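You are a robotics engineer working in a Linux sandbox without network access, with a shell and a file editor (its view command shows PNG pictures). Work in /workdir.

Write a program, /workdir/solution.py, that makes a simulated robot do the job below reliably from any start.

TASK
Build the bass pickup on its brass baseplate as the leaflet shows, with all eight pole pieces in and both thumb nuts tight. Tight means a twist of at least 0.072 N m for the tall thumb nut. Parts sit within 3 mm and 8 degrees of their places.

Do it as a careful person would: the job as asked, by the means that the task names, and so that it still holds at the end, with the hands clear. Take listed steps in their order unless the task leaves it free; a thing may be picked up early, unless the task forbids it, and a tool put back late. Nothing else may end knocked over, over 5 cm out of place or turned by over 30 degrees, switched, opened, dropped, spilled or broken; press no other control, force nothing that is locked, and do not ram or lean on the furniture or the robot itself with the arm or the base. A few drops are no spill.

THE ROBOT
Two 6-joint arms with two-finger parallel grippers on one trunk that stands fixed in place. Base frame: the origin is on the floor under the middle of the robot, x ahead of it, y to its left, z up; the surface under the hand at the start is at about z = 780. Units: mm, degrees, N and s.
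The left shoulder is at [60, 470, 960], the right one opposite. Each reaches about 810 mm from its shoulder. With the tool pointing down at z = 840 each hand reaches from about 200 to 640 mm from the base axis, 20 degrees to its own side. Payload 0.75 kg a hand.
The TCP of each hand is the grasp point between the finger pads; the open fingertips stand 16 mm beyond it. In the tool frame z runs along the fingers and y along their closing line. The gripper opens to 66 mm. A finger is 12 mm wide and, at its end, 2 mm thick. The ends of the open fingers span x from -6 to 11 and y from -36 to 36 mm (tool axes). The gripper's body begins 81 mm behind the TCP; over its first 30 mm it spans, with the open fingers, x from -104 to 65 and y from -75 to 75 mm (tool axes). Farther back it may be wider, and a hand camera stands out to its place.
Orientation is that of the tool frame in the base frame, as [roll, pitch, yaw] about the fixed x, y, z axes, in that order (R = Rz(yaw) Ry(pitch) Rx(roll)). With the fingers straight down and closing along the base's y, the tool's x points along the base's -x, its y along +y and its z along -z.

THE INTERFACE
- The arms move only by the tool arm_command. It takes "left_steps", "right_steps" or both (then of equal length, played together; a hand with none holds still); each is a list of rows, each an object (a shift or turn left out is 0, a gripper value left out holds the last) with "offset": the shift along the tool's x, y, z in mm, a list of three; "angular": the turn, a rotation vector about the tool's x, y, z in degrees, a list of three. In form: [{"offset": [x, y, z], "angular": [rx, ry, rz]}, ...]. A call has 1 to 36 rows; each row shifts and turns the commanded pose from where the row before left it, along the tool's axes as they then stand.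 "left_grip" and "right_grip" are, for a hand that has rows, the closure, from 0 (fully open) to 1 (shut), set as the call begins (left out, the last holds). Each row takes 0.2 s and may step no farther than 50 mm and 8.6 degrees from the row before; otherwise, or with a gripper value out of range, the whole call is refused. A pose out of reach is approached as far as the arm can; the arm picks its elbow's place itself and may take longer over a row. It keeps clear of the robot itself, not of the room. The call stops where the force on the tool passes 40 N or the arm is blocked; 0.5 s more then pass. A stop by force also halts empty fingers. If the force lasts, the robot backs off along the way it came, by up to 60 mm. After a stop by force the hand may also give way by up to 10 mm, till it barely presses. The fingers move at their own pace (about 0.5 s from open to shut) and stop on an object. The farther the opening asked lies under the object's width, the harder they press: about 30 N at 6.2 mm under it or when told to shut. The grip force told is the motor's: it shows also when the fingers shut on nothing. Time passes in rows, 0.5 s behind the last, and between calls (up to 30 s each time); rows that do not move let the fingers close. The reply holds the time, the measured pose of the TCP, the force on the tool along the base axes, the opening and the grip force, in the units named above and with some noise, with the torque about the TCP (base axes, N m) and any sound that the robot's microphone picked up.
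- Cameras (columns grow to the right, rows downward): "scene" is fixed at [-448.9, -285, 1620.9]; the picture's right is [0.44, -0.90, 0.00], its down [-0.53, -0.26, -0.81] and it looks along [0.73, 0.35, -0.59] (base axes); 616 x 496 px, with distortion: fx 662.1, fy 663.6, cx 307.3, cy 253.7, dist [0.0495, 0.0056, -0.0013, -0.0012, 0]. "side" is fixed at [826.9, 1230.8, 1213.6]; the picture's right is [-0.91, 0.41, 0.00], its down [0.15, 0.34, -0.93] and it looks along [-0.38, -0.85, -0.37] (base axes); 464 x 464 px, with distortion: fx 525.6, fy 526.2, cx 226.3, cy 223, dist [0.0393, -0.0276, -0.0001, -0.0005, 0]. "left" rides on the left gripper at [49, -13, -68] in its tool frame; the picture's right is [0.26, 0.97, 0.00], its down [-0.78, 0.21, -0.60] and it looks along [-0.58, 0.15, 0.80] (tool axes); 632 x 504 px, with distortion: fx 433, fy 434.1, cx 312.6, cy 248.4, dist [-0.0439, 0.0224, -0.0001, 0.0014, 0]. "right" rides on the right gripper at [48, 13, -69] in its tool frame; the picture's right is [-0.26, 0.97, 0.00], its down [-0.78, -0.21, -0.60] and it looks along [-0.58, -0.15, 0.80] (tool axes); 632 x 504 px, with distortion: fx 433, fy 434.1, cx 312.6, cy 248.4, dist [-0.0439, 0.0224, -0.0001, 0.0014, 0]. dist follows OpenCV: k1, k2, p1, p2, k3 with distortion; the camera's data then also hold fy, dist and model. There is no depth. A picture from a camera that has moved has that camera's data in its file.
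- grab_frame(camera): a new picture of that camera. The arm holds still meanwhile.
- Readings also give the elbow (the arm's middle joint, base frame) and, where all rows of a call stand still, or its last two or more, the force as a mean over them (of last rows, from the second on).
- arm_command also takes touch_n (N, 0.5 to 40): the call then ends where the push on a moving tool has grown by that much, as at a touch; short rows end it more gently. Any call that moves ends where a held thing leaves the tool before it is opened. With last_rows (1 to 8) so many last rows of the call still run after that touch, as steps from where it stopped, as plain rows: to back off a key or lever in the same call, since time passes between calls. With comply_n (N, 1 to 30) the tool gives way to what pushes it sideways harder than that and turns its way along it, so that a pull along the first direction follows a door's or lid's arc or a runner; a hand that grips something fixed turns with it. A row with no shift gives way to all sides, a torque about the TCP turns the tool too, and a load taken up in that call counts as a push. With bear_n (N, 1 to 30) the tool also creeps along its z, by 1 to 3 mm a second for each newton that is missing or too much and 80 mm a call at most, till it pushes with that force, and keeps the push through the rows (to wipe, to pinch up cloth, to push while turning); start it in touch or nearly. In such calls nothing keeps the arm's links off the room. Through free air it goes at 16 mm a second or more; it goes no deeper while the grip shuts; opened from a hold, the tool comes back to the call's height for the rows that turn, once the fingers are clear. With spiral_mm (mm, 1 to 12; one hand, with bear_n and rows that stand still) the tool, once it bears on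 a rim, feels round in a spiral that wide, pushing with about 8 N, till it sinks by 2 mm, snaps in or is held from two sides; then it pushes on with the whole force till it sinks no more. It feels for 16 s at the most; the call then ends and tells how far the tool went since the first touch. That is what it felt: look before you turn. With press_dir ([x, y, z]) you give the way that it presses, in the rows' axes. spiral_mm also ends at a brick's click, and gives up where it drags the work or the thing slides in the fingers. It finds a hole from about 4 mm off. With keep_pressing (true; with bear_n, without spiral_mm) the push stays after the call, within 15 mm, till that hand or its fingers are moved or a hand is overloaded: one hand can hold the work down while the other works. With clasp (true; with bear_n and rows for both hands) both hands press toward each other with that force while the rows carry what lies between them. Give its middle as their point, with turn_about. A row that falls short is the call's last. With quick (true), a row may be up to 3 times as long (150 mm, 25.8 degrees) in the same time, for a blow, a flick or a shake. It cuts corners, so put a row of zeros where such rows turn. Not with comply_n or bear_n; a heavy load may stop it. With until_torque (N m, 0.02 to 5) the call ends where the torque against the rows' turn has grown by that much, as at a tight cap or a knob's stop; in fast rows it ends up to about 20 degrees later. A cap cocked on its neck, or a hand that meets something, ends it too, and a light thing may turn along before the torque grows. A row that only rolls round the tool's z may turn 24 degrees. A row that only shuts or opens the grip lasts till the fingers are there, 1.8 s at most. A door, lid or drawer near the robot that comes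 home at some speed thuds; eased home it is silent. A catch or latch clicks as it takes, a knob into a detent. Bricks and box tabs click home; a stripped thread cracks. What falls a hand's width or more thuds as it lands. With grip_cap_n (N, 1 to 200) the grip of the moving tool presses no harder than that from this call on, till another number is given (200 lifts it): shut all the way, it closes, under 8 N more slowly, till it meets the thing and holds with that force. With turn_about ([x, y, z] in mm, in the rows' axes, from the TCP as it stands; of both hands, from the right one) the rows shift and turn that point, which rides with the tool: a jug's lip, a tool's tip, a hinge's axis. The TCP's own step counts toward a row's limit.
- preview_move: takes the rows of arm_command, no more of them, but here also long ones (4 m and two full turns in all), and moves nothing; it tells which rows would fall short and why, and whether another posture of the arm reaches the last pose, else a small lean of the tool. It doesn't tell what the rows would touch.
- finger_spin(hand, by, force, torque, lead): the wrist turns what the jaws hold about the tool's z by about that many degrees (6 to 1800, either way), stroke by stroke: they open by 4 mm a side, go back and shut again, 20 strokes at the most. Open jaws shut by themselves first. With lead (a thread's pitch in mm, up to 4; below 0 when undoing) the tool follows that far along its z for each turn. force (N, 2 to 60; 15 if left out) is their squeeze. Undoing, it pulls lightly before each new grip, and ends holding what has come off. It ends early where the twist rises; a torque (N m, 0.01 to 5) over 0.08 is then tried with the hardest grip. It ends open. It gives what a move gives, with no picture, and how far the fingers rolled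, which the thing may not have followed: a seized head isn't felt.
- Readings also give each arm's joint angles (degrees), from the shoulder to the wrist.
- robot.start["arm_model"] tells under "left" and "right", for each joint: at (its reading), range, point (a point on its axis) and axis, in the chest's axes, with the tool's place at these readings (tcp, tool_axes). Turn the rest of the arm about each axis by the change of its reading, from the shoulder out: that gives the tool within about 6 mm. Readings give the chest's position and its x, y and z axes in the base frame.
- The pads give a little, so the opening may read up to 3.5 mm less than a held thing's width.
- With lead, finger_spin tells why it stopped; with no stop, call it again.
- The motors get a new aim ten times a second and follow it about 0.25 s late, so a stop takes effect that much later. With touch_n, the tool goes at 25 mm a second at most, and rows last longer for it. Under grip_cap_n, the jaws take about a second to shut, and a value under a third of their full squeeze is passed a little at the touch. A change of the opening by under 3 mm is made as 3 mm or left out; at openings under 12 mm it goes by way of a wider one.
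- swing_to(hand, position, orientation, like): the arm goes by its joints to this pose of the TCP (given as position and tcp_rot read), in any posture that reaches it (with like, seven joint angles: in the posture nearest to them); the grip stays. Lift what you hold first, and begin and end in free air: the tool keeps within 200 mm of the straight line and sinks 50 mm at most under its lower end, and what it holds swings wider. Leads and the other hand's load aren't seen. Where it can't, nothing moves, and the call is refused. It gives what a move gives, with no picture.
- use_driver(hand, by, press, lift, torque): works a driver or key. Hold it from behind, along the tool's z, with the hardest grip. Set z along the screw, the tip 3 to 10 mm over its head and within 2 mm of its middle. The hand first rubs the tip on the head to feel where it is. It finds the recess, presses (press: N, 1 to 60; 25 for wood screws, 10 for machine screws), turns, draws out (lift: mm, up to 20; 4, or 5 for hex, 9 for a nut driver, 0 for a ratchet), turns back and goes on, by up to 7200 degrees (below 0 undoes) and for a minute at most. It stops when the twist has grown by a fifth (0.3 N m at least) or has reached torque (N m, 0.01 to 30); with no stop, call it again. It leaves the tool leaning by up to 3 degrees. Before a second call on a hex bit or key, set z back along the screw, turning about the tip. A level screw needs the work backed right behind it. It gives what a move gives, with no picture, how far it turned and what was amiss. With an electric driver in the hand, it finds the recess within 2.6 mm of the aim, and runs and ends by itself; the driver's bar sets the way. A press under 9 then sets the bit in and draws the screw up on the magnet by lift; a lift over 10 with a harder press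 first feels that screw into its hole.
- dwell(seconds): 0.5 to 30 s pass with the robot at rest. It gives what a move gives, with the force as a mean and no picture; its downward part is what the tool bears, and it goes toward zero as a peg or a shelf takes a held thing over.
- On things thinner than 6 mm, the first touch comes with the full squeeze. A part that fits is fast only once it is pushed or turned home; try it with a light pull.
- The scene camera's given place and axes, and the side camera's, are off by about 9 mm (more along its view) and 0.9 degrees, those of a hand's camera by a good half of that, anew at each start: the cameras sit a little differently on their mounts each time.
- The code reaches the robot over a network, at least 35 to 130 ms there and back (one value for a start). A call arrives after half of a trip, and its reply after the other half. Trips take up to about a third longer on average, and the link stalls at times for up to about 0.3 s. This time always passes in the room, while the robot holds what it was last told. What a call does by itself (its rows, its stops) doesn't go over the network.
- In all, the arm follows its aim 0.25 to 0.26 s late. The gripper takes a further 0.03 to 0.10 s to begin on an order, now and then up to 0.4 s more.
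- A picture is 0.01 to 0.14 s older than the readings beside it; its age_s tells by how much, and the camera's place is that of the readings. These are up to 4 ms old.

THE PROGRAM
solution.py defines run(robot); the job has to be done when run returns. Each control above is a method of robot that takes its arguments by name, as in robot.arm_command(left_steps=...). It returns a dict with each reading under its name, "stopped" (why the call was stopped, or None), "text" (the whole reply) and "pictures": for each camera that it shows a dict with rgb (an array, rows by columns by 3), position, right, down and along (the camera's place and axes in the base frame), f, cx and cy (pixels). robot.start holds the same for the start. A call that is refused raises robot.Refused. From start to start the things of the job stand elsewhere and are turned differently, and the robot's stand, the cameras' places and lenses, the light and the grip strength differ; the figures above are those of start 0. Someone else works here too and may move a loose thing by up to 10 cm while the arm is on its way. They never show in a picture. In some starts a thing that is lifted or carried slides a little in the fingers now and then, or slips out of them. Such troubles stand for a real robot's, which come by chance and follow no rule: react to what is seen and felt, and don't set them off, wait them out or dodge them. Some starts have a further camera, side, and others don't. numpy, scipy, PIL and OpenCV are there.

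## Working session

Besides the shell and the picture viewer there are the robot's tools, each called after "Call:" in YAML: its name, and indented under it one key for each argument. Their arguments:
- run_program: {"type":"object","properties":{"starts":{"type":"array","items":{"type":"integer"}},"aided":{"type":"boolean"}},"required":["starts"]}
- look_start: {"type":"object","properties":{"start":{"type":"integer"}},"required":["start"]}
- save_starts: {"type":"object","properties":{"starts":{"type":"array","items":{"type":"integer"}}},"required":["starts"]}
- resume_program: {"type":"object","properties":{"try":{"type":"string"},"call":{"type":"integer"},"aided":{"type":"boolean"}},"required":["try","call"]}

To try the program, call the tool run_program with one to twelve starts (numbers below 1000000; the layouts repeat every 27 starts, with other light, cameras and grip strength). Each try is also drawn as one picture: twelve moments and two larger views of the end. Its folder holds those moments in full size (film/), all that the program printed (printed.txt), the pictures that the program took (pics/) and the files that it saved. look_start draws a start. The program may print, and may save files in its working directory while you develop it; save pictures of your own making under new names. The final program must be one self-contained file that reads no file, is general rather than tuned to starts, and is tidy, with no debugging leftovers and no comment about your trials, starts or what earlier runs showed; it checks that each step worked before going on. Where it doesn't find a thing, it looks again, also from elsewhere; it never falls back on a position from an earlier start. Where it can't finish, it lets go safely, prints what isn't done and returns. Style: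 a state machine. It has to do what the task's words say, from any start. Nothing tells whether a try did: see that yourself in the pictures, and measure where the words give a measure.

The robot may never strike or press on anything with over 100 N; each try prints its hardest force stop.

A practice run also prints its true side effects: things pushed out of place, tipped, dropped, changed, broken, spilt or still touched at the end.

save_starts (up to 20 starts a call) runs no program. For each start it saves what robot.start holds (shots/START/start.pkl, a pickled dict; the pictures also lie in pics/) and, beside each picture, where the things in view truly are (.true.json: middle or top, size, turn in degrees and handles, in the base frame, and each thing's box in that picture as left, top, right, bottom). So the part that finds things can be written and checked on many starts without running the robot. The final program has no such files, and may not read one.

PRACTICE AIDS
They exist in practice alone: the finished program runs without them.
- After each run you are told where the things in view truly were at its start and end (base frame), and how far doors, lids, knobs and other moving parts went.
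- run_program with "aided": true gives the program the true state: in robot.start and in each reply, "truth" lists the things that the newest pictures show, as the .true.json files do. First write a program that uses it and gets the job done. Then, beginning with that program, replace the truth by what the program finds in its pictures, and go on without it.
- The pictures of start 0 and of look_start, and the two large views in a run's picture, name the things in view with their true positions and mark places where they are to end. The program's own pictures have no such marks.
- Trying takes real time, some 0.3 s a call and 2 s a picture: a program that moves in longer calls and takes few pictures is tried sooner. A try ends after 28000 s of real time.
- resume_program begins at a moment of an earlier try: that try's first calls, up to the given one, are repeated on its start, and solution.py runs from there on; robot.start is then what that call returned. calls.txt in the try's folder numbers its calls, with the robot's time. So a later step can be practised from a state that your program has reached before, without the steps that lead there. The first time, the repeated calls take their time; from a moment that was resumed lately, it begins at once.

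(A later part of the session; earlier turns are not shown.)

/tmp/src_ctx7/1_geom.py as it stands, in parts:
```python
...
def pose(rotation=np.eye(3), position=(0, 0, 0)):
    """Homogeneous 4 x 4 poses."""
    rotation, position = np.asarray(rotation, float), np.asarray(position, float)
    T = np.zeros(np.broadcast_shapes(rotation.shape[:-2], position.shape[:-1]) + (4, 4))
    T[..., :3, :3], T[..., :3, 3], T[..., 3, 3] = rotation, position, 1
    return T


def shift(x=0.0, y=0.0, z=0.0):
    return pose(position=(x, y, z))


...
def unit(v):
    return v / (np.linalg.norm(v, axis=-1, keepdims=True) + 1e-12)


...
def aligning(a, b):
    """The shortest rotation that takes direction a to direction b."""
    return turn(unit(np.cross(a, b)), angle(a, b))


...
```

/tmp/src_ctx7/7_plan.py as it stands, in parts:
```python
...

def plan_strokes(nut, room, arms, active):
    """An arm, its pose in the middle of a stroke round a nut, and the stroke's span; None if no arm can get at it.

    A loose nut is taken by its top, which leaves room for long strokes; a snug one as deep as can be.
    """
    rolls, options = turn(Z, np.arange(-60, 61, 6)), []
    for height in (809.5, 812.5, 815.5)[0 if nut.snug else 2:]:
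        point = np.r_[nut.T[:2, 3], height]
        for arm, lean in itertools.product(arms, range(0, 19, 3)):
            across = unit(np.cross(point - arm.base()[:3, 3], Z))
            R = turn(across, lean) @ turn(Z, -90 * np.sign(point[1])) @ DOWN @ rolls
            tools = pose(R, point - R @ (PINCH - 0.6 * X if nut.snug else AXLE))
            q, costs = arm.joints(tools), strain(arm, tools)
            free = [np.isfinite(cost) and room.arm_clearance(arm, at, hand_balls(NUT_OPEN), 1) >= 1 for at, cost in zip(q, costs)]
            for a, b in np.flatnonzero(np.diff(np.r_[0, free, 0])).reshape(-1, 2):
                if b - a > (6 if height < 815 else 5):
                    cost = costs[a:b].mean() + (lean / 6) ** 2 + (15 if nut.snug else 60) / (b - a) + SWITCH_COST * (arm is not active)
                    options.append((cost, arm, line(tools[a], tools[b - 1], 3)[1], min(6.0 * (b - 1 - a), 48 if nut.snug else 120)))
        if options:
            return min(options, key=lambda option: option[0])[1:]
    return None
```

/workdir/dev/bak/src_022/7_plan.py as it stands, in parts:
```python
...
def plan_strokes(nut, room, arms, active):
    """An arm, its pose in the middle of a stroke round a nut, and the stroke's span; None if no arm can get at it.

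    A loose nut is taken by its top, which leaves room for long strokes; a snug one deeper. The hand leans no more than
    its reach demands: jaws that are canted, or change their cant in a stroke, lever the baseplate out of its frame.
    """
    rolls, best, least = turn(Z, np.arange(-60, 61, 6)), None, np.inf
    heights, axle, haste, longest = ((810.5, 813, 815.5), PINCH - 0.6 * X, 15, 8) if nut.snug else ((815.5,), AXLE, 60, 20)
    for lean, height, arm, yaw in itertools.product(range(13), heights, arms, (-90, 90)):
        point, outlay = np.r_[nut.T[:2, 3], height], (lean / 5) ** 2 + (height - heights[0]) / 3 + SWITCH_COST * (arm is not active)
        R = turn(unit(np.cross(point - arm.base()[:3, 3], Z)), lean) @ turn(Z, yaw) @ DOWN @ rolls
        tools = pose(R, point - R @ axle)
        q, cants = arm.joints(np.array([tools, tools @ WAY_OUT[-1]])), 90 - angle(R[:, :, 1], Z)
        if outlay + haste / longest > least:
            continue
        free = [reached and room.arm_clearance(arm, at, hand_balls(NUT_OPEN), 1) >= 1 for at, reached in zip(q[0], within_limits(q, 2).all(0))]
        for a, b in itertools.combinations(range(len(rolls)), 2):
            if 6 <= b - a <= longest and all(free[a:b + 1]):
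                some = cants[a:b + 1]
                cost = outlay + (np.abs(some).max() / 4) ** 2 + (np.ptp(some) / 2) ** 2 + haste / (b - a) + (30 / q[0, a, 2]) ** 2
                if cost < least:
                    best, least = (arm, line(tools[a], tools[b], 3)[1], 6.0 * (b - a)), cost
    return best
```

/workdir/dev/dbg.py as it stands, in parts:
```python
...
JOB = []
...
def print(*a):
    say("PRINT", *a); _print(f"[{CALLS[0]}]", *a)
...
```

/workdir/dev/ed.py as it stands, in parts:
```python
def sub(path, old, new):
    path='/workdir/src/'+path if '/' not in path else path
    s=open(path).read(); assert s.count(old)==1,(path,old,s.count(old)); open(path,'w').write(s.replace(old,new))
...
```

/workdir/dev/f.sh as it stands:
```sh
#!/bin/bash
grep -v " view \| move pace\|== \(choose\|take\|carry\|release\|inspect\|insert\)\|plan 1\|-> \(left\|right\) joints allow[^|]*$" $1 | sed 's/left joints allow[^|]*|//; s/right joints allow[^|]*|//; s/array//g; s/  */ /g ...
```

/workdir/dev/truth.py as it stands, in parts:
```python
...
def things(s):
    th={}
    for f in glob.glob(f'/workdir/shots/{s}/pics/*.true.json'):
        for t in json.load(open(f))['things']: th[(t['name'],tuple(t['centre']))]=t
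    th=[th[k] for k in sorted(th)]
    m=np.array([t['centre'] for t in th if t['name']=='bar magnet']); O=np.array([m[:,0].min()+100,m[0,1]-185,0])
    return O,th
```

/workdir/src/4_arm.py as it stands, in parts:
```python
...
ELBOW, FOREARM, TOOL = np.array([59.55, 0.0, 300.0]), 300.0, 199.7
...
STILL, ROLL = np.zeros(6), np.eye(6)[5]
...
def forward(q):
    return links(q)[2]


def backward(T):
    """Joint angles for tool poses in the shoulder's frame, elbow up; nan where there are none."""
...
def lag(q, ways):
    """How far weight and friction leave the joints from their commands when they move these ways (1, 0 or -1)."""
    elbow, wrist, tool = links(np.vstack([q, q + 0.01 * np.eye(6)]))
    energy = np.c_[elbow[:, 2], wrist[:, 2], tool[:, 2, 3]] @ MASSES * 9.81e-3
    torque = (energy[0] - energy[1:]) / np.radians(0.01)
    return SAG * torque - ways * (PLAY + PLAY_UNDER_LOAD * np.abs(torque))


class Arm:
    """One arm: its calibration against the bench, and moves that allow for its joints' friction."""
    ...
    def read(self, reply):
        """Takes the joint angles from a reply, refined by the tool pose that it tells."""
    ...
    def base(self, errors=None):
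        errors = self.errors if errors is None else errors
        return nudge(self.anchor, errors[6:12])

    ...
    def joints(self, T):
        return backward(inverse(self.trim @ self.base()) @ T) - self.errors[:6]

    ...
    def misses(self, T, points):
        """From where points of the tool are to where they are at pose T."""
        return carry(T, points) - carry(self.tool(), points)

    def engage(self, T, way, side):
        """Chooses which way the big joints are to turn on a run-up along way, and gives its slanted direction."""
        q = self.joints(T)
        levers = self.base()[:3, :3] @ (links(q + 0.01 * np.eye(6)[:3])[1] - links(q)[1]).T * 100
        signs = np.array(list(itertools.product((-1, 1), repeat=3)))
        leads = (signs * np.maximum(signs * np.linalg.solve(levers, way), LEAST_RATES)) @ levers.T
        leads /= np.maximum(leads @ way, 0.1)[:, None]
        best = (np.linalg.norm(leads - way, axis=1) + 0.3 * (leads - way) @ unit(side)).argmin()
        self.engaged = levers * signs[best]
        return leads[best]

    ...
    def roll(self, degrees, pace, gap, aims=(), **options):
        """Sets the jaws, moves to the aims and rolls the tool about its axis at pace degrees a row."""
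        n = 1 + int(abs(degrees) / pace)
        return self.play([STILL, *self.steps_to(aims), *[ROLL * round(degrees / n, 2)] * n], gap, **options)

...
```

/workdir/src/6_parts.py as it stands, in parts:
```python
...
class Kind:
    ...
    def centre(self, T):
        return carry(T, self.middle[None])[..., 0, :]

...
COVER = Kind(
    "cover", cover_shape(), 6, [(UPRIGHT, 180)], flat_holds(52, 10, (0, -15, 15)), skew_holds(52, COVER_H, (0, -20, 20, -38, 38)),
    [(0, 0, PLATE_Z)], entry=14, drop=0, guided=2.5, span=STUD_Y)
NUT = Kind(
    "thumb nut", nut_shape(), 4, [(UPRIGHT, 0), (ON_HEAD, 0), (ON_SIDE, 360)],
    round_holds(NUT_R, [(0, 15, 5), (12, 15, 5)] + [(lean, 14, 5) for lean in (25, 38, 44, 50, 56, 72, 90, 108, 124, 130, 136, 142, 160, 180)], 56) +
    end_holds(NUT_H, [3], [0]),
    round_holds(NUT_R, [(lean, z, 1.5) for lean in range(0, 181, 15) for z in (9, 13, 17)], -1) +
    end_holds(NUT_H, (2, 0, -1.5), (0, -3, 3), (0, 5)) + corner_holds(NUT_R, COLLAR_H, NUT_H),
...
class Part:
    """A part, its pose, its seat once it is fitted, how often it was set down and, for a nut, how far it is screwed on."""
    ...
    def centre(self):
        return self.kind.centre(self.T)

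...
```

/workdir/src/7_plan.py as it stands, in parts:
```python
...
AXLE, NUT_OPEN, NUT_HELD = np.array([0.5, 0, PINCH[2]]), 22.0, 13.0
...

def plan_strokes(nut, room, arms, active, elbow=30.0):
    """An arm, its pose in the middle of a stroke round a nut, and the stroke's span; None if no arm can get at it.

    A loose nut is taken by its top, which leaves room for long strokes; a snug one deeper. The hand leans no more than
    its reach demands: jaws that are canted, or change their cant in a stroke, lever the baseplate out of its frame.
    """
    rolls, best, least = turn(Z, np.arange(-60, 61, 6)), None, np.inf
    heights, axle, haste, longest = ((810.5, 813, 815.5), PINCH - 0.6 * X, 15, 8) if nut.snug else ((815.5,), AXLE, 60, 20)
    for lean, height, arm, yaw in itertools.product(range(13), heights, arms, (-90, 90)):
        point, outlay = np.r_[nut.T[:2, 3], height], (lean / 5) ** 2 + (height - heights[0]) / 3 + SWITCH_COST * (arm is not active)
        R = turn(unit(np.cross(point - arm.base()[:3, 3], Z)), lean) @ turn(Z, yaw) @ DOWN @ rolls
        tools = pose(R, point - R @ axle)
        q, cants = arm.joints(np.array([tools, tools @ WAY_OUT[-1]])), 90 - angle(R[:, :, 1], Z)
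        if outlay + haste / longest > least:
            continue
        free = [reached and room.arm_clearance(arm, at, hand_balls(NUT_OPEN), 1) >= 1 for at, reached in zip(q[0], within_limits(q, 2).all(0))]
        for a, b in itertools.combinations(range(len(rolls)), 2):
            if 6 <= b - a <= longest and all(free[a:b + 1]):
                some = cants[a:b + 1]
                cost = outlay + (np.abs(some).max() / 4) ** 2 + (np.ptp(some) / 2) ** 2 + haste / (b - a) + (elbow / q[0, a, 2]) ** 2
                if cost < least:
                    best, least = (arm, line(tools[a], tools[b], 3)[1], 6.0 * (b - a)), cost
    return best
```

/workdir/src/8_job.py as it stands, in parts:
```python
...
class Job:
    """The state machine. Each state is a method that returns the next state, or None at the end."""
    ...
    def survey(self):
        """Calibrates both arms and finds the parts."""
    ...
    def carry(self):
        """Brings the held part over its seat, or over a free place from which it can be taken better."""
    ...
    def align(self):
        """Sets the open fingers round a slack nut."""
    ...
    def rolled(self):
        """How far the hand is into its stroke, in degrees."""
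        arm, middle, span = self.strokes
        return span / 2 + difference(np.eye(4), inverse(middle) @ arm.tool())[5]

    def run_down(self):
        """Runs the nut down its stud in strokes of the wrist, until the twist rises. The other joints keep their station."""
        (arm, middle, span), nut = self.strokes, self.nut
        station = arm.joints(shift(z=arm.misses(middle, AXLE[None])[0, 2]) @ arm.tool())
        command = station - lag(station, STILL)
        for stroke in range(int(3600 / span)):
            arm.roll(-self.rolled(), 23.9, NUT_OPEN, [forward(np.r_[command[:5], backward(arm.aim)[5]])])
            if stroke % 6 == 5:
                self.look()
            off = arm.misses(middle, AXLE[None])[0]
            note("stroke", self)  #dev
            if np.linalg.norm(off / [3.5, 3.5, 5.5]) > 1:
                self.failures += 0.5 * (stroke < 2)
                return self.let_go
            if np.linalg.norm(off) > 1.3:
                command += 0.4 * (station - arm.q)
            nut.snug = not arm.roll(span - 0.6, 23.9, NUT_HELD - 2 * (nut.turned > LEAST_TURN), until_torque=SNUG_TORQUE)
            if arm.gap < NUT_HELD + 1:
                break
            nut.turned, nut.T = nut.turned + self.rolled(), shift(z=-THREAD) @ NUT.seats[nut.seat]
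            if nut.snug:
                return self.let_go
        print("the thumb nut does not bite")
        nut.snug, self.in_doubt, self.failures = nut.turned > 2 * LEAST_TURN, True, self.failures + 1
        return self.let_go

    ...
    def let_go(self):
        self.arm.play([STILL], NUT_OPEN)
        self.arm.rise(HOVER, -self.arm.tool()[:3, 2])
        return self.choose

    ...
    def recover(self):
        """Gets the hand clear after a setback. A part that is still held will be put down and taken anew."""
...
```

Call:
run_program:
  starts: [1008,1009,77,1002]
  aided: true

```text
start 1008: the program ran to its end; ended at 245 s after 152 calls; force stops 0; side effects: none; picture: runs/025_start1008/film.png
truly, at the start (base frame, mm): bar magnet middle [380.0, 165.0, 801.0], turned -90.0 degrees; pickup coil middle [480.0, 165.0, 798.0], turned -90.0 degrees; bar magnet middle [425.0, 165.0, 801.0], turned -90.0 degrees; pickup coil middle [535.0, 165.0, 798.0], turned -90.0 degrees; pole piece middle [337.0, -74.0, 785.0], turned 90.0 degrees; pole piece middle [567.0, -177.0, 802.0], turned 161.0 degrees; pole piece middle [390.0, -302.0, 785.0], turned 5.0 degrees; pole piece middle [352.0, -196.0, 802.0], turned 0.0 degrees; pole piece middle [403.0, 17.0, 802.0], turned -94.0 degrees; pole piece middle [559.0, -25.0, 802.0], turned -78.0 degrees; pole piece middle [377.0, -1.0, 802.0], turned 175.0 degrees; pole piece middle [547.0, -54.0, 802.0], turned 144.0 degrees; pickup cover middle [561.0, -301.0, 798.0], turned 15.0 degrees; tall thumb nut middle [579.0, 85.0, 788.0], turned -3.0 degrees; tall thumb nut middle [394.0, -126.0, 800.0], turned -62.0 degrees; pickup work board middle [460.0, -20.0, 789.0], turned -90.0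 degrees
truly, at the end (base frame, mm): bar magnet middle [380.0, 165.0, 801.0], turned -90.0 degrees; pickup coil middle [480.0, 165.0, 798.0], turned -90.0 degrees; bar magnet middle [425.0, 165.0, 801.0], turned -90.0 degrees; pickup coil middle [535.0, 165.0, 798.0], turned -90.0 degrees; pole piece middle [337.0, -74.0, 785.0], turned 90.0 degrees; pole piece middle [567.0, -177.0, 802.0], turned 161.0 degrees; pole piece middle [390.0, -302.0, 785.0], turned 5.0 degrees; pole piece middle [352.0, -196.0, 802.0], turned 0.0 degrees; pole piece middle [403.0, 17.0, 802.0], turned -94.0 degrees; pole piece middle [559.0, -25.0, 802.0], turned -78.0 degrees; pole piece middle [377.0, -1.0, 802.0], turned 175.0 degrees; pole piece middle [547.0, -54.0, 802.0], turned 144.0 degrees; pickup cover middle [561.0, -301.0, 798.0], turned 15.0 degrees; tall thumb nut middle [579.0, 85.0, 788.0], turned -3.0 degrees; tall thumb nut middle [394.0, -126.0, 800.0], turned -62.0 degrees; pickup baseplate middle [480.0, -20.0, 800.0], turned -90.0 degrees
[50] E30 left span 72 lean 4 q3 39 [ 1.3 -0.1  1.7] [ 1.9 -0.   0.2] [ 2.5 -1.   2.2]
[70] E30 left span 84 lean 3 q3 35 [ 2.4 -0.3  1.1] [ 3.3 -1.1  3.8] [ 3.6 -0.7  1.8]
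[90] E60 left span 84 lean 3 q3 34 [ 2.2 -0.8  1.2] [ 2.5 -0.7 -2.5] [ 2.7 -1.6  3.3]
[106] E60 left span 84 lean 3 q3 34 [ 2.7 -0.6  1.3] [ 3.6 -2.1  2.4] [ 3.6 -0.4 -0.7]
[130] E100 left span 72 lean 4 q3 38 [ 0.7 -0.6  1.1] [ 0.7 -0.5 -1.7] [ 0.7 -0.6 -1. ]
[150] E100 left span 72 lean 4 q3 39 [ 0.4  0.2 -1.4] [ 0.6  0.1 -0.5] [ 0.2  0.5 -1.8]
calls 152 t 245 cpu 43 wall 597

start 1009: the program ran to its end; ended at 233 s after 146 calls; force stops 0; side effects: none; picture: runs/025_start1009/film.png
truly, at the start (base frame, mm): bar magnet middle [380.0, 265.0, 801.0], turned -90.0 degrees; pickup coil middle [554.0, 218.0, 798.0], turned -84.0 degrees; bar magnet middle [425.0, 265.0, 801.0], turned -90.0 degrees; pickup coil middle [375.0, 127.0, 798.0], turned 2.0 degrees; pole piece middle [575.0, -73.0, 790.0], turned -104.0 degrees; pole piece middle [582.0, 100.0, 790.0], turned 148.0 degrees; pole piece middle [442.0, -14.0, 802.0], turned 156.0 degrees; pole piece middle [581.0, -182.0, 790.0], turned -60.0 degrees; pole piece middle [562.0, 49.0, 802.0], turned -137.0 degrees; pole piece middle [336.0, -87.0, 790.0], turned -151.0 degrees; pole piece middle [470.0, 201.0, 802.0], turned 174.0 degrees; pole piece middle [343.0, -129.0, 790.0], turned 150.0 degrees; pickup cover middle [515.0, -186.0, 804.0], turned 80.0 degrees; tall thumb nut middle [489.0, 341.0, 800.0], turned -17.0 degrees; tall thumb nut middle [356.0, 55.0, 800.0], turned -31.0 degrees; pickup work board middle [460.0, 80.0, 789.0], turned -90.0 degrees
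truly, at the end (base frame, mm): bar magnet middle [380.0, 265.0, 801.0], turned -90.0 degrees; pickup coil middle [554.0, 218.0, 798.0], turned -84.0 degrees; bar magnet middle [425.0, 265.0, 801.0], turned -90.0 degrees; pickup coil middle [375.0, 127.0, 798.0], turned 2.0 degrees; pole piece middle [575.0, -73.0, 790.0], turned -104.0 degrees; pole piece middle [582.0, 100.0, 790.0], turned 148.0 degrees; pole piece middle [442.0, -14.0, 802.0], turned 156.0 degrees; pole piece middle [581.0, -182.0, 790.0], turned -60.0 degrees; pole piece middle [562.0, 49.0, 802.0], turned -137.0 degrees; pole piece middle [336.0, -87.0, 790.0], turned -151.0 degrees; pole piece middle [470.0, 201.0, 802.0], turned 174.0 degrees; pole piece middle [343.0, -129.0, 790.0], turned 150.0 degrees; pickup cover middle [515.0, -186.0, 804.0], turned 80.0 degrees; tall thumb nut middle [489.0, 341.0, 800.0], turned -17.0 degrees; tall thumb nut middle [356.0, 55.0, 800.0], turned -31.0 degrees; pickup baseplate middle [480.0, 80.0, 800.0], turned -90.0 degrees
[52] E30 left span 48 lean 7 q3 36 [ 0.3 -1.7  4.6] [ 0.2 -1.8  2.9] [ 0.9 -1.8  0.6]
[72] E30 left span 48 lean 7 q3 34 [ 0.4 -1.6  1.2] [ 0.6 -2.3  3.6] [ 0.5 -2.1  1.7]
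[88] E60 left span 48 lean 7 q3 34 [ 0.4 -1.  -0.9] [ 0.1 -1.1  1.5] [ 0.6 -1.4  1.3]
[104] E60 left span 48 lean 7 q3 35 [ 0.3 -2.2  4. ] [ 0.9 -3.   5.5] [ 0.7 -2.   0. ]
[128] E100 left span 48 lean 7 q3 35 [ 1.3 -1.5  0.4] [ 1.3 -1.6 -0.2] [ 1.4 -1.7  2.2]
[144] E100 left span 48 lean 7 q3 36 [ 0.5 -1.5  0.2] [ 1.4 -2.3  5. ] [ 0.8 -2.   1.4]
calls 146 t 233 cpu 36 wall 560

start 77: the program ran to its end; ended at 247 s after 157 calls; force stops 0; side effects: none; picture: runs/025_start77/film.png
truly, at the start (base frame, mm): bar magnet middle [380.0, 165.0, 801.0], turned -90.0 degrees; pickup coil middle [392.0, 237.0, 798.0], turned 170.0 degrees; bar magnet middle [425.0, 165.0, 801.0], turned -90.0 degrees; pickup coil middle [562.0, 206.0, 798.0], turned -142.0 degrees; pole piece middle [583.0, 77.0, 785.0], turned 87.0 degrees; pole piece middle [356.0, -182.0, 802.0], turned -45.0 degrees; pole piece middle [580.0, -47.0, 790.0], turned -122.0 degrees; pole piece middle [407.0, -58.0, 802.0], turned -56.0 degrees; pole piece middle [503.0, 108.0, 802.0], turned 113.0 degrees; pole piece middle [551.0, -18.0, 802.0], turned 76.0 degrees; pole piece middle [497.0, 82.0, 802.0], turned -88.0 degrees; pole piece middle [335.0, -296.0, 790.0], turned -153.0 degrees; pickup cover middle [513.0, -278.0, 804.0], turned 67.0 degrees; tall thumb nut middle [512.0, -149.0, 801.0], turned -42.0 degrees; tall thumb nut middle [478.0, 172.0, 801.0], turned -117.0 degrees; pickup work board middle [460.0, -20.0, 789.0], turned -90.0 degrees
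truly, at the end (base frame, mm): bar magnet middle [380.0, 165.0, 801.0], turned -90.0 degrees; pickup coil middle [392.0, 237.0, 798.0], turned 170.0 degrees; bar magnet middle [425.0, 165.0, 801.0], turned -90.0 degrees; pickup coil middle [562.0, 206.0, 798.0], turned -142.0 degrees; pole piece middle [583.0, 77.0, 785.0], turned 87.0 degrees; pole piece middle [356.0, -182.0, 802.0], turned -45.0 degrees; pole piece middle [580.0, -47.0, 790.0], turned -122.0 degrees; pole piece middle [407.0, -58.0, 802.0], turned -56.0 degrees; pole piece middle [503.0, 108.0, 802.0], turned 113.0 degrees; pole piece middle [551.0, -18.0, 802.0], turned 76.0 degrees; pole piece middle [497.0, 82.0, 802.0], turned -88.0 degrees; pole piece middle [335.0, -296.0, 790.0], turned -153.0 degrees; pickup cover middle [513.0, -278.0, 804.0], turned 67.0 degrees; tall thumb nut middle [512.0, -149.0, 801.0], turned -42.0 degrees; tall thumb nut middle [478.0, 172.0, 801.0], turned -117.0 degrees; pickup baseplate middle [480.0, -20.0, 800.0], turned -90.0 degrees
[51] E30 left span 66 lean 5 q3 33 [ 0.8 -0.2  0.1] [ 1.7 -0.7  2. ] [ 2.  -0.8  0.8]
[75] E30 left span 60 lean 6 q3 36 [0.6 0.4 0.9] [ 1.1 -0.   1.3] [1.4 0.2 1.7]
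[95] E60 left span 66 lean 5 q3 33 [ 0.1  0.3 -0.3] [ 0.8 -0.1  1.8] [ 0.8 -0.2  1.3]
[115] E60 left span 60 lean 6 q3 37 [ 0.9  0.1 -0. ] [ 1.7 -0.1  1.7] [ 1.4 -0.2  0.7]
[135] E100 left span 60 lean 7 q3 41 [ 3.1 -1.8  4.5] [ 3.8 -2.9  3.1] [ 3.9 -2.3  2.3]
[155] E100 left span 60 lean 6 q3 36 [ 1.2 -0.6  0.6] [ 1.9 -1.2  1.2] [ 1.5 -0.8  0.8]
calls 157 t 247 cpu 42 wall 596

start 1002: the program ran to its end; ended at 222 s after 144 calls; force stops 0; side effects: none; picture: runs/025_start1002/film.png
truly, at the start (base frame, mm): bar magnet middle [330.0, 115.0, 801.0], turned -90.0 degrees; pickup coil middle [430.0, 115.0, 798.0], turned -90.0 degrees; bar magnet middle [375.0, 115.0, 801.0], turned -90.0 degrees; pickup coil middle [501.0, 164.0, 798.0], turned 106.0 degrees; pole piece middle [531.0, -123.0, 785.0], turned -87.0 degrees; pole piece middle [347.0, -99.0, 802.0], turned 53.0 degrees; pole piece middle [287.0, -322.0, 790.0], turned 95.0 degrees; pole piece middle [289.0, -232.0, 790.0], turned -59.0 degrees; pole piece middle [371.0, 26.0, 802.0], turned -2.0 degrees; pole piece middle [542.0, 60.0, 785.0], turned 88.0 degrees; pole piece middle [332.0, 44.0, 802.0], turned -176.0 degrees; pole piece middle [422.0, -302.0, 802.0], turned 29.0 degrees; pickup cover middle [470.0, -255.0, 804.0], turned -90.0 degrees; tall thumb nut middle [534.0, -182.0, 788.0], turned -85.0 degrees; tall thumb nut middle [322.0, -15.0, 801.0], turned 90.0 degrees; pickup baseplate middle [430.0, -70.0, 800.0], turned -90.0 degrees
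truly, at the end (base frame, mm): bar magnet middle [330.0, 115.0, 801.0], turned -90.0 degrees; pickup coil middle [430.0, 115.0, 798.0], turned -90.0 degrees; bar magnet middle [375.0, 115.0, 801.0], turned -90.0 degrees; pickup coil middle [501.0, 164.0, 798.0], turned 106.0 degrees; pole piece middle [531.0, -123.0, 785.0], turned -87.0 degrees; pole piece middle [347.0, -99.0, 802.0], turned 53.0 degrees; pole piece middle [287.0, -322.0, 790.0], turned 95.0 degrees; pole piece middle [289.0, -232.0, 790.0], turned -59.0 degrees; pole piece middle [371.0, 26.0, 802.0], turned -2.0 degrees; pole piece middle [542.0, 60.0, 785.0], turned 88.0 degrees; pole piece middle [332.0, 44.0, 802.0], turned -176.0 degrees; pole piece middle [422.0, -302.0, 802.0], turned 29.0 degrees; pickup cover middle [470.0, -255.0, 804.0], turned -90.0 degrees; tall thumb nut middle [534.0, -182.0, 788.0], turned -85.0 degrees; tall thumb nut middle [322.0, -15.0, 801.0], turned 90.0 degrees; pickup baseplate middle [430.0, -70.0, 800.0], turned -90.0 degrees
truly, parts that move: guitar blend knob turns from 0 (shut) to 300 (open) degrees: 300 at the start, 300 to 300 on the way, 300 at the end
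[50] E30 right span 60 lean 1 q3 37 [-0.9  1.2  2. ] [-0.1  1.9  3.2] [-1.2  1.4 -1.7]
[70] E30 right span 60 lean 1 q3 39 [-1.2  1.1  3.1] [-1.5  0.4 -0.9] [-1.1  1.8  0.2]
[86] E60 right span 60 lean 1 q3 37 [-0.3  0.5  0.7] [-1.  -0.5 -2.8] [0.2 1.9 2.4]
[102] E60 right span 60 lean 1 q3 36 [-0.9 -0.9 -2.6] [0.1 0.4 2.5] [-1.1 -2.  -3.2]
[126] E100 right span 60 lean 2 q3 40 [-0.   1.2  2.5] [ 0.3  1.6 -0.3] [0.5 2.6 2.1]
[142] E100 right span 60 lean 2 q3 40 [0.4 0.5 0.3] [ 1.1  0.9 -0.1] [ 0.7  0.6 -0.3]
calls 144 t 222 cpu 41 wall 532
```

```bash
cd /workdir && cp dev/bak/final_024.py solution.py; dev/f.sh runs/025_start1008/log.txt 170 | awk -F'[][]' '$2>=30 && $2<=110' | grep -v "route\|PRINT" | head -60; cat dev/n1.py; python dev/n1.py 025s1008 52 70
```

```text
[30] 59s stock {}
[30] 59s strokes left 72.0 lean 4 [ 0.99 67.04 815.4 ]
[38] 106s home [ 1.48 -0.04 1.19] [-0.28 -0.23 -0.15] lead [-0.21 -0.2 -0. ] off 1.54
[42] 111s home [ 0.78 -0.18 1.22] [ 0.04 -0.01 0.04] lead [-0.21 -0.2 -0. ] off 0.87
[46] 114s aim-q [-0.08 -0.34 -0.48 -0.06 0.01 -0.01] command-q [-0. -1.58 -0.54 0.03 0.21 0. ]
[47] 116s station-q [ 0.03 -0.25 0.47 -0. -0.44 35.6 ]
[49] 119s station-q [ 0.03 -0.18 -0.06 -0.1 -0.14 34.81]
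[52] 123s strokes left 84.0 lean 3 [ 0.67 67.16 815.41]
[58] 130s home [ 1.95 -1. 0.17] [-0.53 -0.25 0.05] lead [-0.21 -0.2 -0. ] off 2.19
[62] 135s home [ 0.37 0.63 -1.34] [ 0.08 -0.25 0.07] lead [-0.21 -0.2 -0. ] off 0.75
[66] 139s aim-q [-0.11 -0.63 -0.27 0.03 -0.19 -0.18] command-q [-0. -1.55 -0.49 0.03 0.14 -0. ]
[67] 140s station-q [ 0.02 -0.05 -0.61 -0.11 0.48 41.9 ]
[69] 144s station-q [ 0.03 0.03 -0.42 0. 0.18 41.19]
[72] 148s strokes left 84.0 lean 3 [ 0.67 67.16 815.41]
[78] 155s home [ 1.63 -0.65 0.09] [-0.37 -0.29 0.11] lead [-0.21 -0.2 -0. ] off 1.76
[82] 160s home [ 0.26 -0.07 -0.1 ] [-0.37 -0.33 0.14] lead [-0.21 -0.2 -0. ] off 0.26
[86] 163s aim-q [-0.06 -1.21 0.7 -0.13 -0.88 -0.22] command-q [-0. -1.56 -0.51 0.03 0.16 0. ]
[87] 165s station-q [ 0.02 -0.1 0.67 -0.06 -0.67 41.82]
[89] 168s station-q [ 0.01 0.05 -0.73 -0.17 0.59 41.2 ]
[92] 172s strokes left 84.0 lean 3 [ 0.67 67.16 815.41]
[98] 180s home [-0.39 -0.45 -2.16] [-0.07 -0.05 0.07] lead [-0.21 -0.2 -0. ] off 0.60
[102] 183s aim-q [-0.12 -0.71 -0.19 -0.11 -0.58 -0.18] command-q [-0. -1.56 -0.52 0.03 0.18 0. ]
[103] 185s station-q [-0.01 -0.02 -0.43 -0.19 0.1 41.83]
[105] 188s station-q [ 0. 0.03 0.07 0.12 -0.18 41.26]
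[108] 192s strokes left 72.0 lean 4 [ 0.99 67.04 815.4 ]
exec(open('dev/load.py').read())
run=sys.argv[1].replace('s','_start'); a,b=map(int,sys.argv[2:4])
for e in getlog(run):
    if e[0]=='sent' and a<=e[1]<=b:
        _,c,h,aim,q,T,gap,F=e; cmd=backward(aim)
        print(c,'q',q.round(1),'err',(q-cmd).round(2),'mid',lag(q,STILL)[:5].round(2),'tip',carry(T,AXLE[None])[0].round(1),'cmdz %.1f'%aim[2,3])
52 q [-46.4  56.   35.2   2.7  85.2 101. ] err [0.01 2.55 0.38 0.06 0.04 0.08] mid [ 0.    1.48  0.38 -0.03  0.04] tip [ -2.8  66.6 859.4] cmdz -57.8
53 q [-46.2  59.   29.4   2.5  89.   59.4] err [-0.1   0.68  0.67  0.05 -0.21  0.34] mid [ 0.    1.5   0.38 -0.03  0.03] tip [ -0.9  66.3 858.5] cmdz -76.7
55 q [-46.1  59.1  34.1   2.7  84.6  59.4] err [ 0.1   0.01  1.54  0.05 -0.5   0.04] mid [ 0.    1.5   0.38 -0.04  0.02] tip [ -1.2  68.1 833.4] cmdz -104.4
56 q [-46.1  59.6  33.4   2.8  85.   59.4] err [0.14 0.4  0.88 0.05 0.03 0.1 ] mid [ 0.    1.5   0.38 -0.04  0.02] tip [ -1.3  68.1 831.6] cmdz -105.6
57 q [-46.2  59.9  33.2   2.8  85.   59.3] err [0.21 0.53 0.69 0.06 0.24 0.15] mid [ 0.    1.5   0.38 -0.04  0.02] tip [ -1.7  67.7 829.3] cmdz -107.6
58 q [-46.4  59.9  33.2   2.7  84.8  59.2] err [0.15 0.41 0.59 0.02 0.19 0.19] mid [ 0.    1.5   0.38 -0.04  0.02] tip [ -2.4  65.6 829.3] cmdz -109.3
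59 q [-46.   60.   31.3   2.3  86.1  59.7] err [0.2  0.56 0.01 0.03 0.44 0.27] mid [ 0.    1.51  0.38 -0.03  0.03] tip [  1.3  66.  838.2] cmdz -102.0
60 q [-46.   60.2  32.4   2.3  84.9  59.5] err [0.2  0.8  0.06 0.01 0.18 0.22] mid [ 0.    1.51  0.38 -0.03  0.03] tip [  0.5  65.4 831.2] cmdz -106.3
61 q [-46.1  60.2  32.4   2.3  84.9  59.5] err [0.25 0.79 0.11 0.02 0.16 0.28] mid [ 0.    1.51  0.38 -0.03  0.03] tip [  0.4  65.4 831. ] cmdz -106.3
62 q [-46.2  60.2  32.4   2.3  84.9  59.4] err [ 0.19  0.81 -0.19 -0.    0.42  0.26] mid [ 0.    1.51  0.38 -0.03  0.03] tip [ -0.9  64.  830.8] cmdz -107.9
63 q [-46.2  60.2  33.2   2.3  83.7  59.3] err [ 0.17  0.7  -0.35 -0.01  0.32  0.23] mid [ 0.    1.51  0.38 -0.03  0.03] tip [ -0.2  63.  826.5] cmdz -114.2
64 q [-46.3  60.2  34.3   2.3  82.6  59.2] err [ 0.15  0.7  -0.43 -0.02  0.46  0.19] mid [ 0.    1.51  0.38 -0.03  0.03] tip [ -0.8  63.3 820.6] cmdz -120.6
65 q [-46.3  60.2  35.5   2.3  81.8  59.2] err [0.13 0.63 0.28 0.   0.15 0.19] mid [ 0.    1.5   0.38 -0.03  0.03] tip [ -2.1  64.6 814.5] cmdz -123.6
66 q [-46.3  60.2  35.5   2.3  81.8  59.2] err [ 0.11  0.63  0.27 -0.03  0.19  0.18] mid [ 0.    1.5   0.38 -0.03  0.02] tip [ -2.4  64.4 814.4] cmdz -123.8
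67 q [-46.3  60.2  36.    2.4  81.5  17.3] err [-0.02  1.56  0.99  0.08 -0.45  0.2 ] mid [ 0.    1.5   0.38 -0.03  0.02] tip [ -3.3  65.2 811.7] cmdz -112.9
68 q [-46.3  60.2  36.2   2.4  81.5  99.9] err [-0.03  1.54  1.19  0.07 -0.42 -0.57] mid [ 0.    1.5   0.38 -0.03  0.02] tip [ -3.4  65.6 810.9] cmdz -112.9
69 q [-46.3  60.1  35.8   2.3  81.8  18. ] err [-0.03  1.5   1.03  0.01 -0.35  0.18] mid [ 0.    1.5   0.38 -0.03  0.02] tip [ -3.6  64.9 813.6] cmdz -111.4
70 q [-46.3  60.1  35.4   2.4  82.2 100.9] err [-0.05  1.52  0.66  0.07  0.08 -0.33] mid [ 0.    1.5   0.38 -0.03  0.02] tip [ -2.9  64.9 815.4] cmdz -111.4
```

```bash
cd /workdir && grep -n -A6 "^def aligning" src/1_geom.py; cat > /tmp/e.py <<'E'
exec(open('dev/ed.py').read())
sub('src/7_plan.py','def plan_strokes(nut, room, arms, active, elbow=30.0):','def plan_strokes(nut, room, arms, active):')
sub('src/7_plan.py','(elbow / q[0, a, 2]) ** 2','(30 / q[0, a, 2]) ** 2')
sub('src/4_arm.py','''    def engage(self, T, way, side):''','''    def station(self, T, point):
        """Joint angles that bring a point of the tool to its place at pose T. The wrist, which has least play, takes the sideways miss."""
        tool, miss = self.tool(), self.misses(T, point[None])[0]
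        wrist, here = carry(tool, np.array([-TOOL * Z, point]))
        R = aligning(unit(here - wrist), unit(here + miss * [1, 1, 0] - wrist))
        return self.joints(pose(R, wrist - R @ wrist + miss[2] * Z) @ tool)

    def engage(self, T, way, side):''')
sub('src/8_job.py','''        station = arm.joints(shift(z=arm.misses(middle, AXLE[None])[0, 2]) @ arm.tool())
''','''        station, leeway = arm.station(middle, AXLE), 3.5 + min(self.failures, 3) / 2
''')
sub('src/8_job.py','off / [3.5, 3.5, 5.5]','off / [leeway, leeway, 5.5]')
E
python /tmp/e.py; cat > dev/x10.py <<'E'
def experiment(robot):
    job = Job(robot); JOB[:] = [job]; job.survey()
    job.parts = [p for p in job.parts if p.kind is not COVER or abs(p.centre[1]) < 150] + [Part(COVER, COVER.seats[0], 0)]
    far = max((0, 1), key=lambda k: min(np.linalg.norm(NUT.seats[k][:2, 3] - a.base()[:2, 3]) for a in job.arms))
    job.parts.append(Part(NUT, NUT.seats[far], far))
    for k in range(4):
        try:
            job.align(); arm, middle, span = job.strokes
            out = ["%s q3 %.0f" % (arm.hand, arm.q[2]), arm.misses(middle, AXLE[None])[0].round(1), "->"]
            station = arm.station(middle, AXLE); command = station - lag(station, STILL)
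            for stroke in range(3):
                arm.roll(-job.rolled(), 23.9, NUT_OPEN, [forward(np.r_[command[:5], backward(arm.aim)[5]])])
                off = arm.misses(middle, AXLE[None])[0]; out.append(off.round(1))
                if np.linalg.norm(off) > 1.3: command += 0.4 * (station - arm.q)
                arm.roll(span - 0.6, 23.9, NUT_OPEN)
            print(*out); job.let_go()
        except Setback as e:
            print("setback", e); job.recover()
E
./build.sh dev/x10.py; python - <<'E'
exec(open('/workdir/dev/load.py').read())
O,_=things(9); r=type('R',(),{})(); r.start=pickle.load(open('/workdir/shots/9/start.pkl','rb')); a=Arm(r,'left',O*[1,1,0])
a.q=np.array([-46.3,60.2,35.5,2.3,81.8,59.2]); T=shift(2.4,-0.3,0.0)@a.tool(); q=a.station(T,AXLE); print(q-a.q, carry(T,AXLE[None])-carry(a.tool(q),AXLE[None])); print(a.station(a.tool(),AXLE)-a.q)
E
```

```text
74:def aligning(a, b):
75-    """The shortest rotation that takes direction a to direction b."""
76-    return turn(unit(np.cross(a, b)), angle(a, b))
77-
78-
79-def planar(T):
80-    """The share of a small motion that lies in the plane of the bench."""
2286 solution.py
[ 0.    0.   -0.    0.41 -0.49 -0.06] [[ 0.01 -0.   -0.16]]
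[ 0.  0. -0.  0.  0.  0.]
```

Call:
run_program:
  starts: [1008,1009,77,1002]
  aided: true

```text
start 1008: the program ran to its end; ended at 216 s after 124 calls; force stops 0; side effects: none; picture: runs/026_start1008/film.png
truly, at the start (base frame, mm): bar magnet middle [380.0, 165.0, 801.0], turned -90.0 degrees; pickup coil middle [480.0, 165.0, 798.0], turned -90.0 degrees; bar magnet middle [425.0, 165.0, 801.0], turned -90.0 degrees; pickup coil middle [535.0, 165.0, 798.0], turned -90.0 degrees; pole piece middle [337.0, -74.0, 785.0], turned 90.0 degrees; pole piece middle [567.0, -177.0, 802.0], turned 161.0 degrees; pole piece middle [390.0, -302.0, 785.0], turned 5.0 degrees; pole piece middle [352.0, -196.0, 802.0], turned 0.0 degrees; pole piece middle [403.0, 17.0, 802.0], turned -94.0 degrees; pole piece middle [559.0, -25.0, 802.0], turned -78.0 degrees; pole piece middle [377.0, -1.0, 802.0], turned 175.0 degrees; pole piece middle [547.0, -54.0, 802.0], turned 144.0 degrees; pickup cover middle [561.0, -301.0, 798.0], turned 15.0 degrees; tall thumb nut middle [579.0, 85.0, 788.0], turned -3.0 degrees; tall thumb nut middle [394.0, -126.0, 800.0], turned -62.0 degrees; pickup work board middle [460.0, -20.0, 789.0], turned -90.0 degrees
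truly, at the end (base frame, mm): bar magnet middle [380.0, 165.0, 801.0], turned -90.0 degrees; pickup coil middle [480.0, 165.0, 798.0], turned -90.0 degrees; bar magnet middle [425.0, 165.0, 801.0], turned -90.0 degrees; pickup coil middle [535.0, 165.0, 798.0], turned -90.0 degrees; pole piece middle [337.0, -74.0, 785.0], turned 90.0 degrees; pole piece middle [567.0, -177.0, 802.0], turned 161.0 degrees; pole piece middle [390.0, -302.0, 785.0], turned 5.0 degrees; pole piece middle [352.0, -196.0, 802.0], turned 0.0 degrees; pole piece middle [403.0, 17.0, 802.0], turned -94.0 degrees; pole piece middle [559.0, -25.0, 802.0], turned -78.0 degrees; pole piece middle [377.0, -1.0, 802.0], turned 175.0 degrees; pole piece middle [547.0, -54.0, 802.0], turned 144.0 degrees; pickup cover middle [561.0, -301.0, 798.0], turned 15.0 degrees; tall thumb nut middle [579.0, 85.0, 788.0], turned -3.0 degrees; tall thumb nut middle [394.0, -126.0, 800.0], turned -62.0 degrees; pickup baseplate middle [480.0, -20.0, 800.0], turned -90.0 degrees
[52] left q3 37 [-0.   0.6  1.7] -> [ 0.8 -0.4  1.3] [0.1 0.1 2. ] [ 0.8 -0.5 -0.3]
[78] left q3 34 [0.9 0.4 1.4] -> [ 1.2 -0.8  2.8] [-0.7  0.5 -2.7] [-0.  -0.2 -0. ]
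[100] left q3 35 [0.7 0.3 3.4] -> [ 1.7 -1.1  4.3] [-0.9  1.1 -2.6] [ 1.2 -1.4  3.6]
[122] left q3 34 [ 0.4  0.1 -1.2] -> [ 0.7 -0.7  1.7] [-0.2 -0.3  2.1] [ 0.4 -0.3 -2.3]
calls 124 t 216 cpu 46 wall 524

start 1009: the program ran to its end; ended at 209 s after 122 calls; force stops 0; side effects: none; picture: runs/026_start1009/film.png
truly, at the start (base frame, mm): bar magnet middle [380.0, 265.0, 801.0], turned -90.0 degrees; pickup coil middle [554.0, 218.0, 798.0], turned -84.0 degrees; bar magnet middle [425.0, 265.0, 801.0], turned -90.0 degrees; pickup coil middle [375.0, 127.0, 798.0], turned 2.0 degrees; pole piece middle [575.0, -73.0, 790.0], turned -104.0 degrees; pole piece middle [582.0, 100.0, 790.0], turned 148.0 degrees; pole piece middle [442.0, -14.0, 802.0], turned 156.0 degrees; pole piece middle [581.0, -182.0, 790.0], turned -60.0 degrees; pole piece middle [562.0, 49.0, 802.0], turned -137.0 degrees; pole piece middle [336.0, -87.0, 790.0], turned -151.0 degrees; pole piece middle [470.0, 201.0, 802.0], turned 174.0 degrees; pole piece middle [343.0, -129.0, 790.0], turned 150.0 degrees; pickup cover middle [515.0, -186.0, 804.0], turned 80.0 degrees; tall thumb nut middle [489.0, 341.0, 800.0], turned -17.0 degrees; tall thumb nut middle [356.0, 55.0, 800.0], turned -31.0 degrees; pickup work board middle [460.0, 80.0, 789.0], turned -90.0 degrees
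truly, at the end (base frame, mm): bar magnet middle [380.0, 265.0, 801.0], turned -90.0 degrees; pickup coil middle [554.0, 218.0, 798.0], turned -84.0 degrees; bar magnet middle [425.0, 265.0, 801.0], turned -90.0 degrees; pickup coil middle [375.0, 127.0, 798.0], turned 2.0 degrees; pole piece middle [575.0, -73.0, 790.0], turned -104.0 degrees; pole piece middle [582.0, 100.0, 790.0], turned 148.0 degrees; pole piece middle [442.0, -14.0, 802.0], turned 156.0 degrees; pole piece middle [581.0, -182.0, 790.0], turned -60.0 degrees; pole piece middle [562.0, 49.0, 802.0], turned -137.0 degrees; pole piece middle [336.0, -87.0, 790.0], turned -151.0 degrees; pole piece middle [470.0, 201.0, 802.0], turned 174.0 degrees; pole piece middle [343.0, -129.0, 790.0], turned 150.0 degrees; pickup cover middle [515.0, -186.0, 804.0], turned 80.0 degrees; tall thumb nut middle [489.0, 341.0, 800.0], turned -17.0 degrees; tall thumb nut middle [356.0, 55.0, 800.0], turned -31.0 degrees; pickup baseplate middle [480.0, 80.0, 800.0], turned -90.0 degrees
[50] left q3 36 [-0.2 -0.6  0.2] -> [-0.2  0.5 -1. ] [ 0.7 -0.6  2.6] [-0.3  0.5 -1.3]
[76] left q3 35 [-0.2 -1.3 -0.5] -> [ 0.4 -0.2  1. ] [-0.3  0.3  0.7] [-0.5  0.5 -0.2]
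[94] left q3 35 [ 0.4 -1.2  0.9] -> [-0.2 -0.5  0.5] [0.1 0.2 2.4] [ 0.1 -0.5  1. ]
[120] left q3 35 [ 0.5 -1.3 -0. ] -> [ 0.1 -0.5  0.8] [-0.1  0.1 -0.4] [-0.8  0.1 -1.5]
calls 122 t 209 cpu 38 wall 493

start 77: the program ran to its end; ended at 200 s after 113 calls; force stops 0; side effects: none; picture: runs/026_start77/film.png
truly, at the start (base frame, mm): bar magnet middle [380.0, 165.0, 801.0], turned -90.0 degrees; pickup coil middle [392.0, 237.0, 798.0], turned 170.0 degrees; bar magnet middle [425.0, 165.0, 801.0], turned -90.0 degrees; pickup coil middle [562.0, 206.0, 798.0], turned -142.0 degrees; pole piece middle [583.0, 77.0, 785.0], turned 87.0 degrees; pole piece middle [356.0, -182.0, 802.0], turned -45.0 degrees; pole piece middle [580.0, -47.0, 790.0], turned -122.0 degrees; pole piece middle [407.0, -58.0, 802.0], turned -56.0 degrees; pole piece middle [503.0, 108.0, 802.0], turned 113.0 degrees; pole piece middle [551.0, -18.0, 802.0], turned 76.0 degrees; pole piece middle [497.0, 82.0, 802.0], turned -88.0 degrees; pole piece middle [335.0, -296.0, 790.0], turned -153.0 degrees; pickup cover middle [513.0, -278.0, 804.0], turned 67.0 degrees; tall thumb nut middle [512.0, -149.0, 801.0], turned -42.0 degrees; tall thumb nut middle [478.0, 172.0, 801.0], turned -117.0 degrees; pickup work board middle [460.0, -20.0, 789.0], turned -90.0 degrees
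truly, at the end (base frame, mm): bar magnet middle [380.0, 165.0, 801.0], turned -90.0 degrees; pickup coil middle [392.0, 237.0, 798.0], turned 170.0 degrees; bar magnet middle [425.0, 165.0, 801.0], turned -90.0 degrees; pickup coil middle [562.0, 206.0, 798.0], turned -142.0 degrees; pole piece middle [583.0, 77.0, 785.0], turned 87.0 degrees; pole piece middle [356.0, -182.0, 802.0], turned -45.0 degrees; pole piece middle [580.0, -47.0, 790.0], turned -122.0 degrees; pole piece middle [407.0, -58.0, 802.0], turned -56.0 degrees; pole piece middle [503.0, 108.0, 802.0], turned 113.0 degrees; pole piece middle [551.0, -18.0, 802.0], turned 76.0 degrees; pole piece middle [497.0, 82.0, 802.0], turned -88.0 degrees; pole piece middle [335.0, -296.0, 790.0], turned -153.0 degrees; pickup cover middle [513.0, -278.0, 804.0], turned 67.0 degrees; tall thumb nut middle [512.0, -149.0, 801.0], turned -42.0 degrees; tall thumb nut middle [478.0, 172.0, 801.0], turned -117.0 degrees; pickup baseplate middle [480.0, -20.0, 800.0], turned -90.0 degrees
[53] left q3 33 [ 0.5 -0.1  0.7] -> [ 0.8 -0.1  0.9] [-0.2 -0.5 -0.1] [ 0.6 -0.8  0.7]
[71] left q3 36 [ 1.7 -1.2  1.7] -> [ 0.7 -0.6  0.6] [ 0.5 -0.7  0.2] [ 0.3  0.  -0.7]
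[89] left q3 32 [ 1.5 -0.7  0.8] -> [ 1.3 -0.7  1.6] [ 1.  -0.3  0.9] [-0.1  0.8 -0.4]
[111] left q3 37 [ 1.6 -0.4  2.5] -> [ 1.4 -0.6  3. ] [ 1.6 -1.2  2.5] [ 0.4  0.1 -0.2]
calls 113 t 199 cpu 43 wall 469

start 1002: the program ran to its end; ended at 206 s after 128 calls; force stops 0; side effects: none; picture: runs/026_start1002/film.png
truly, at the start (base frame, mm): bar magnet middle [330.0, 115.0, 801.0], turned -90.0 degrees; pickup coil middle [430.0, 115.0, 798.0], turned -90.0 degrees; bar magnet middle [375.0, 115.0, 801.0], turned -90.0 degrees; pickup coil middle [501.0, 164.0, 798.0], turned 106.0 degrees; pole piece middle [531.0, -123.0, 785.0], turned -87.0 degrees; pole piece middle [347.0, -99.0, 802.0], turned 53.0 degrees; pole piece middle [287.0, -322.0, 790.0], turned 95.0 degrees; pole piece middle [289.0, -232.0, 790.0], turned -59.0 degrees; pole piece middle [371.0, 26.0, 802.0], turned -2.0 degrees; pole piece middle [542.0, 60.0, 785.0], turned 88.0 degrees; pole piece middle [332.0, 44.0, 802.0], turned -176.0 degrees; pole piece middle [422.0, -302.0, 802.0], turned 29.0 degrees; pickup cover middle [470.0, -255.0, 804.0], turned -90.0 degrees; tall thumb nut middle [534.0, -182.0, 788.0], turned -85.0 degrees; tall thumb nut middle [322.0, -15.0, 801.0], turned 90.0 degrees; pickup baseplate middle [430.0, -70.0, 800.0], turned -90.0 degrees
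truly, at the end (base frame, mm): bar magnet middle [330.0, 115.0, 801.0], turned -90.0 degrees; pickup coil middle [430.0, 115.0, 798.0], turned -90.0 degrees; bar magnet middle [375.0, 115.0, 801.0], turned -90.0 degrees; pickup coil middle [501.0, 164.0, 798.0], turned 106.0 degrees; pole piece middle [531.0, -123.0, 785.0], turned -87.0 degrees; pole piece middle [347.0, -99.0, 802.0], turned 53.0 degrees; pole piece middle [287.0, -322.0, 790.0], turned 95.0 degrees; pole piece middle [289.0, -232.0, 790.0], turned -59.0 degrees; pole piece middle [371.0, 26.0, 802.0], turned -2.0 degrees; pole piece middle [542.0, 60.0, 785.0], turned 88.0 degrees; pole piece middle [332.0, 44.0, 802.0], turned -176.0 degrees; pole piece middle [422.0, -302.0, 802.0], turned 29.0 degrees; pickup cover middle [470.0, -255.0, 804.0], turned -90.0 degrees; tall thumb nut middle [534.0, -182.0, 788.0], turned -85.0 degrees; tall thumb nut middle [322.0, -15.0, 801.0], turned 90.0 degrees; pickup baseplate middle [430.0, -70.0, 800.0], turned -90.0 degrees
truly, parts that move: guitar blend knob turns from 0 (shut) to 300 (open) degrees: 300 at the start, 300 to 300 on the way, 300 at the end
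[52] right q3 37 [0.1 1.1 0. ] -> [0.9 0.8 4.2] [ 0.1 -0.2 -2.3] [0.3 0.2 2.2]
[74] right q3 36 [-0.6  0.2 -0.6] -> [-0.4 -0.8 -0.9] [0.5 0.6 1.1] [-0.2 -0.1 -2.6]
[100] right q3 39 [0.7 3.3 2.7] -> [1.  0.  0.9] [1.1 1.3 4.5] [ 0.   0.3 -0.7]
[126] right q3 37 [-0.4  0.3  2.5] -> [-0.   0.2  2.1] [ 0.2 -0.2 -0.3] [ 0.4 -0.2 -1.7]
calls 128 t 206 cpu 42 wall 476
```

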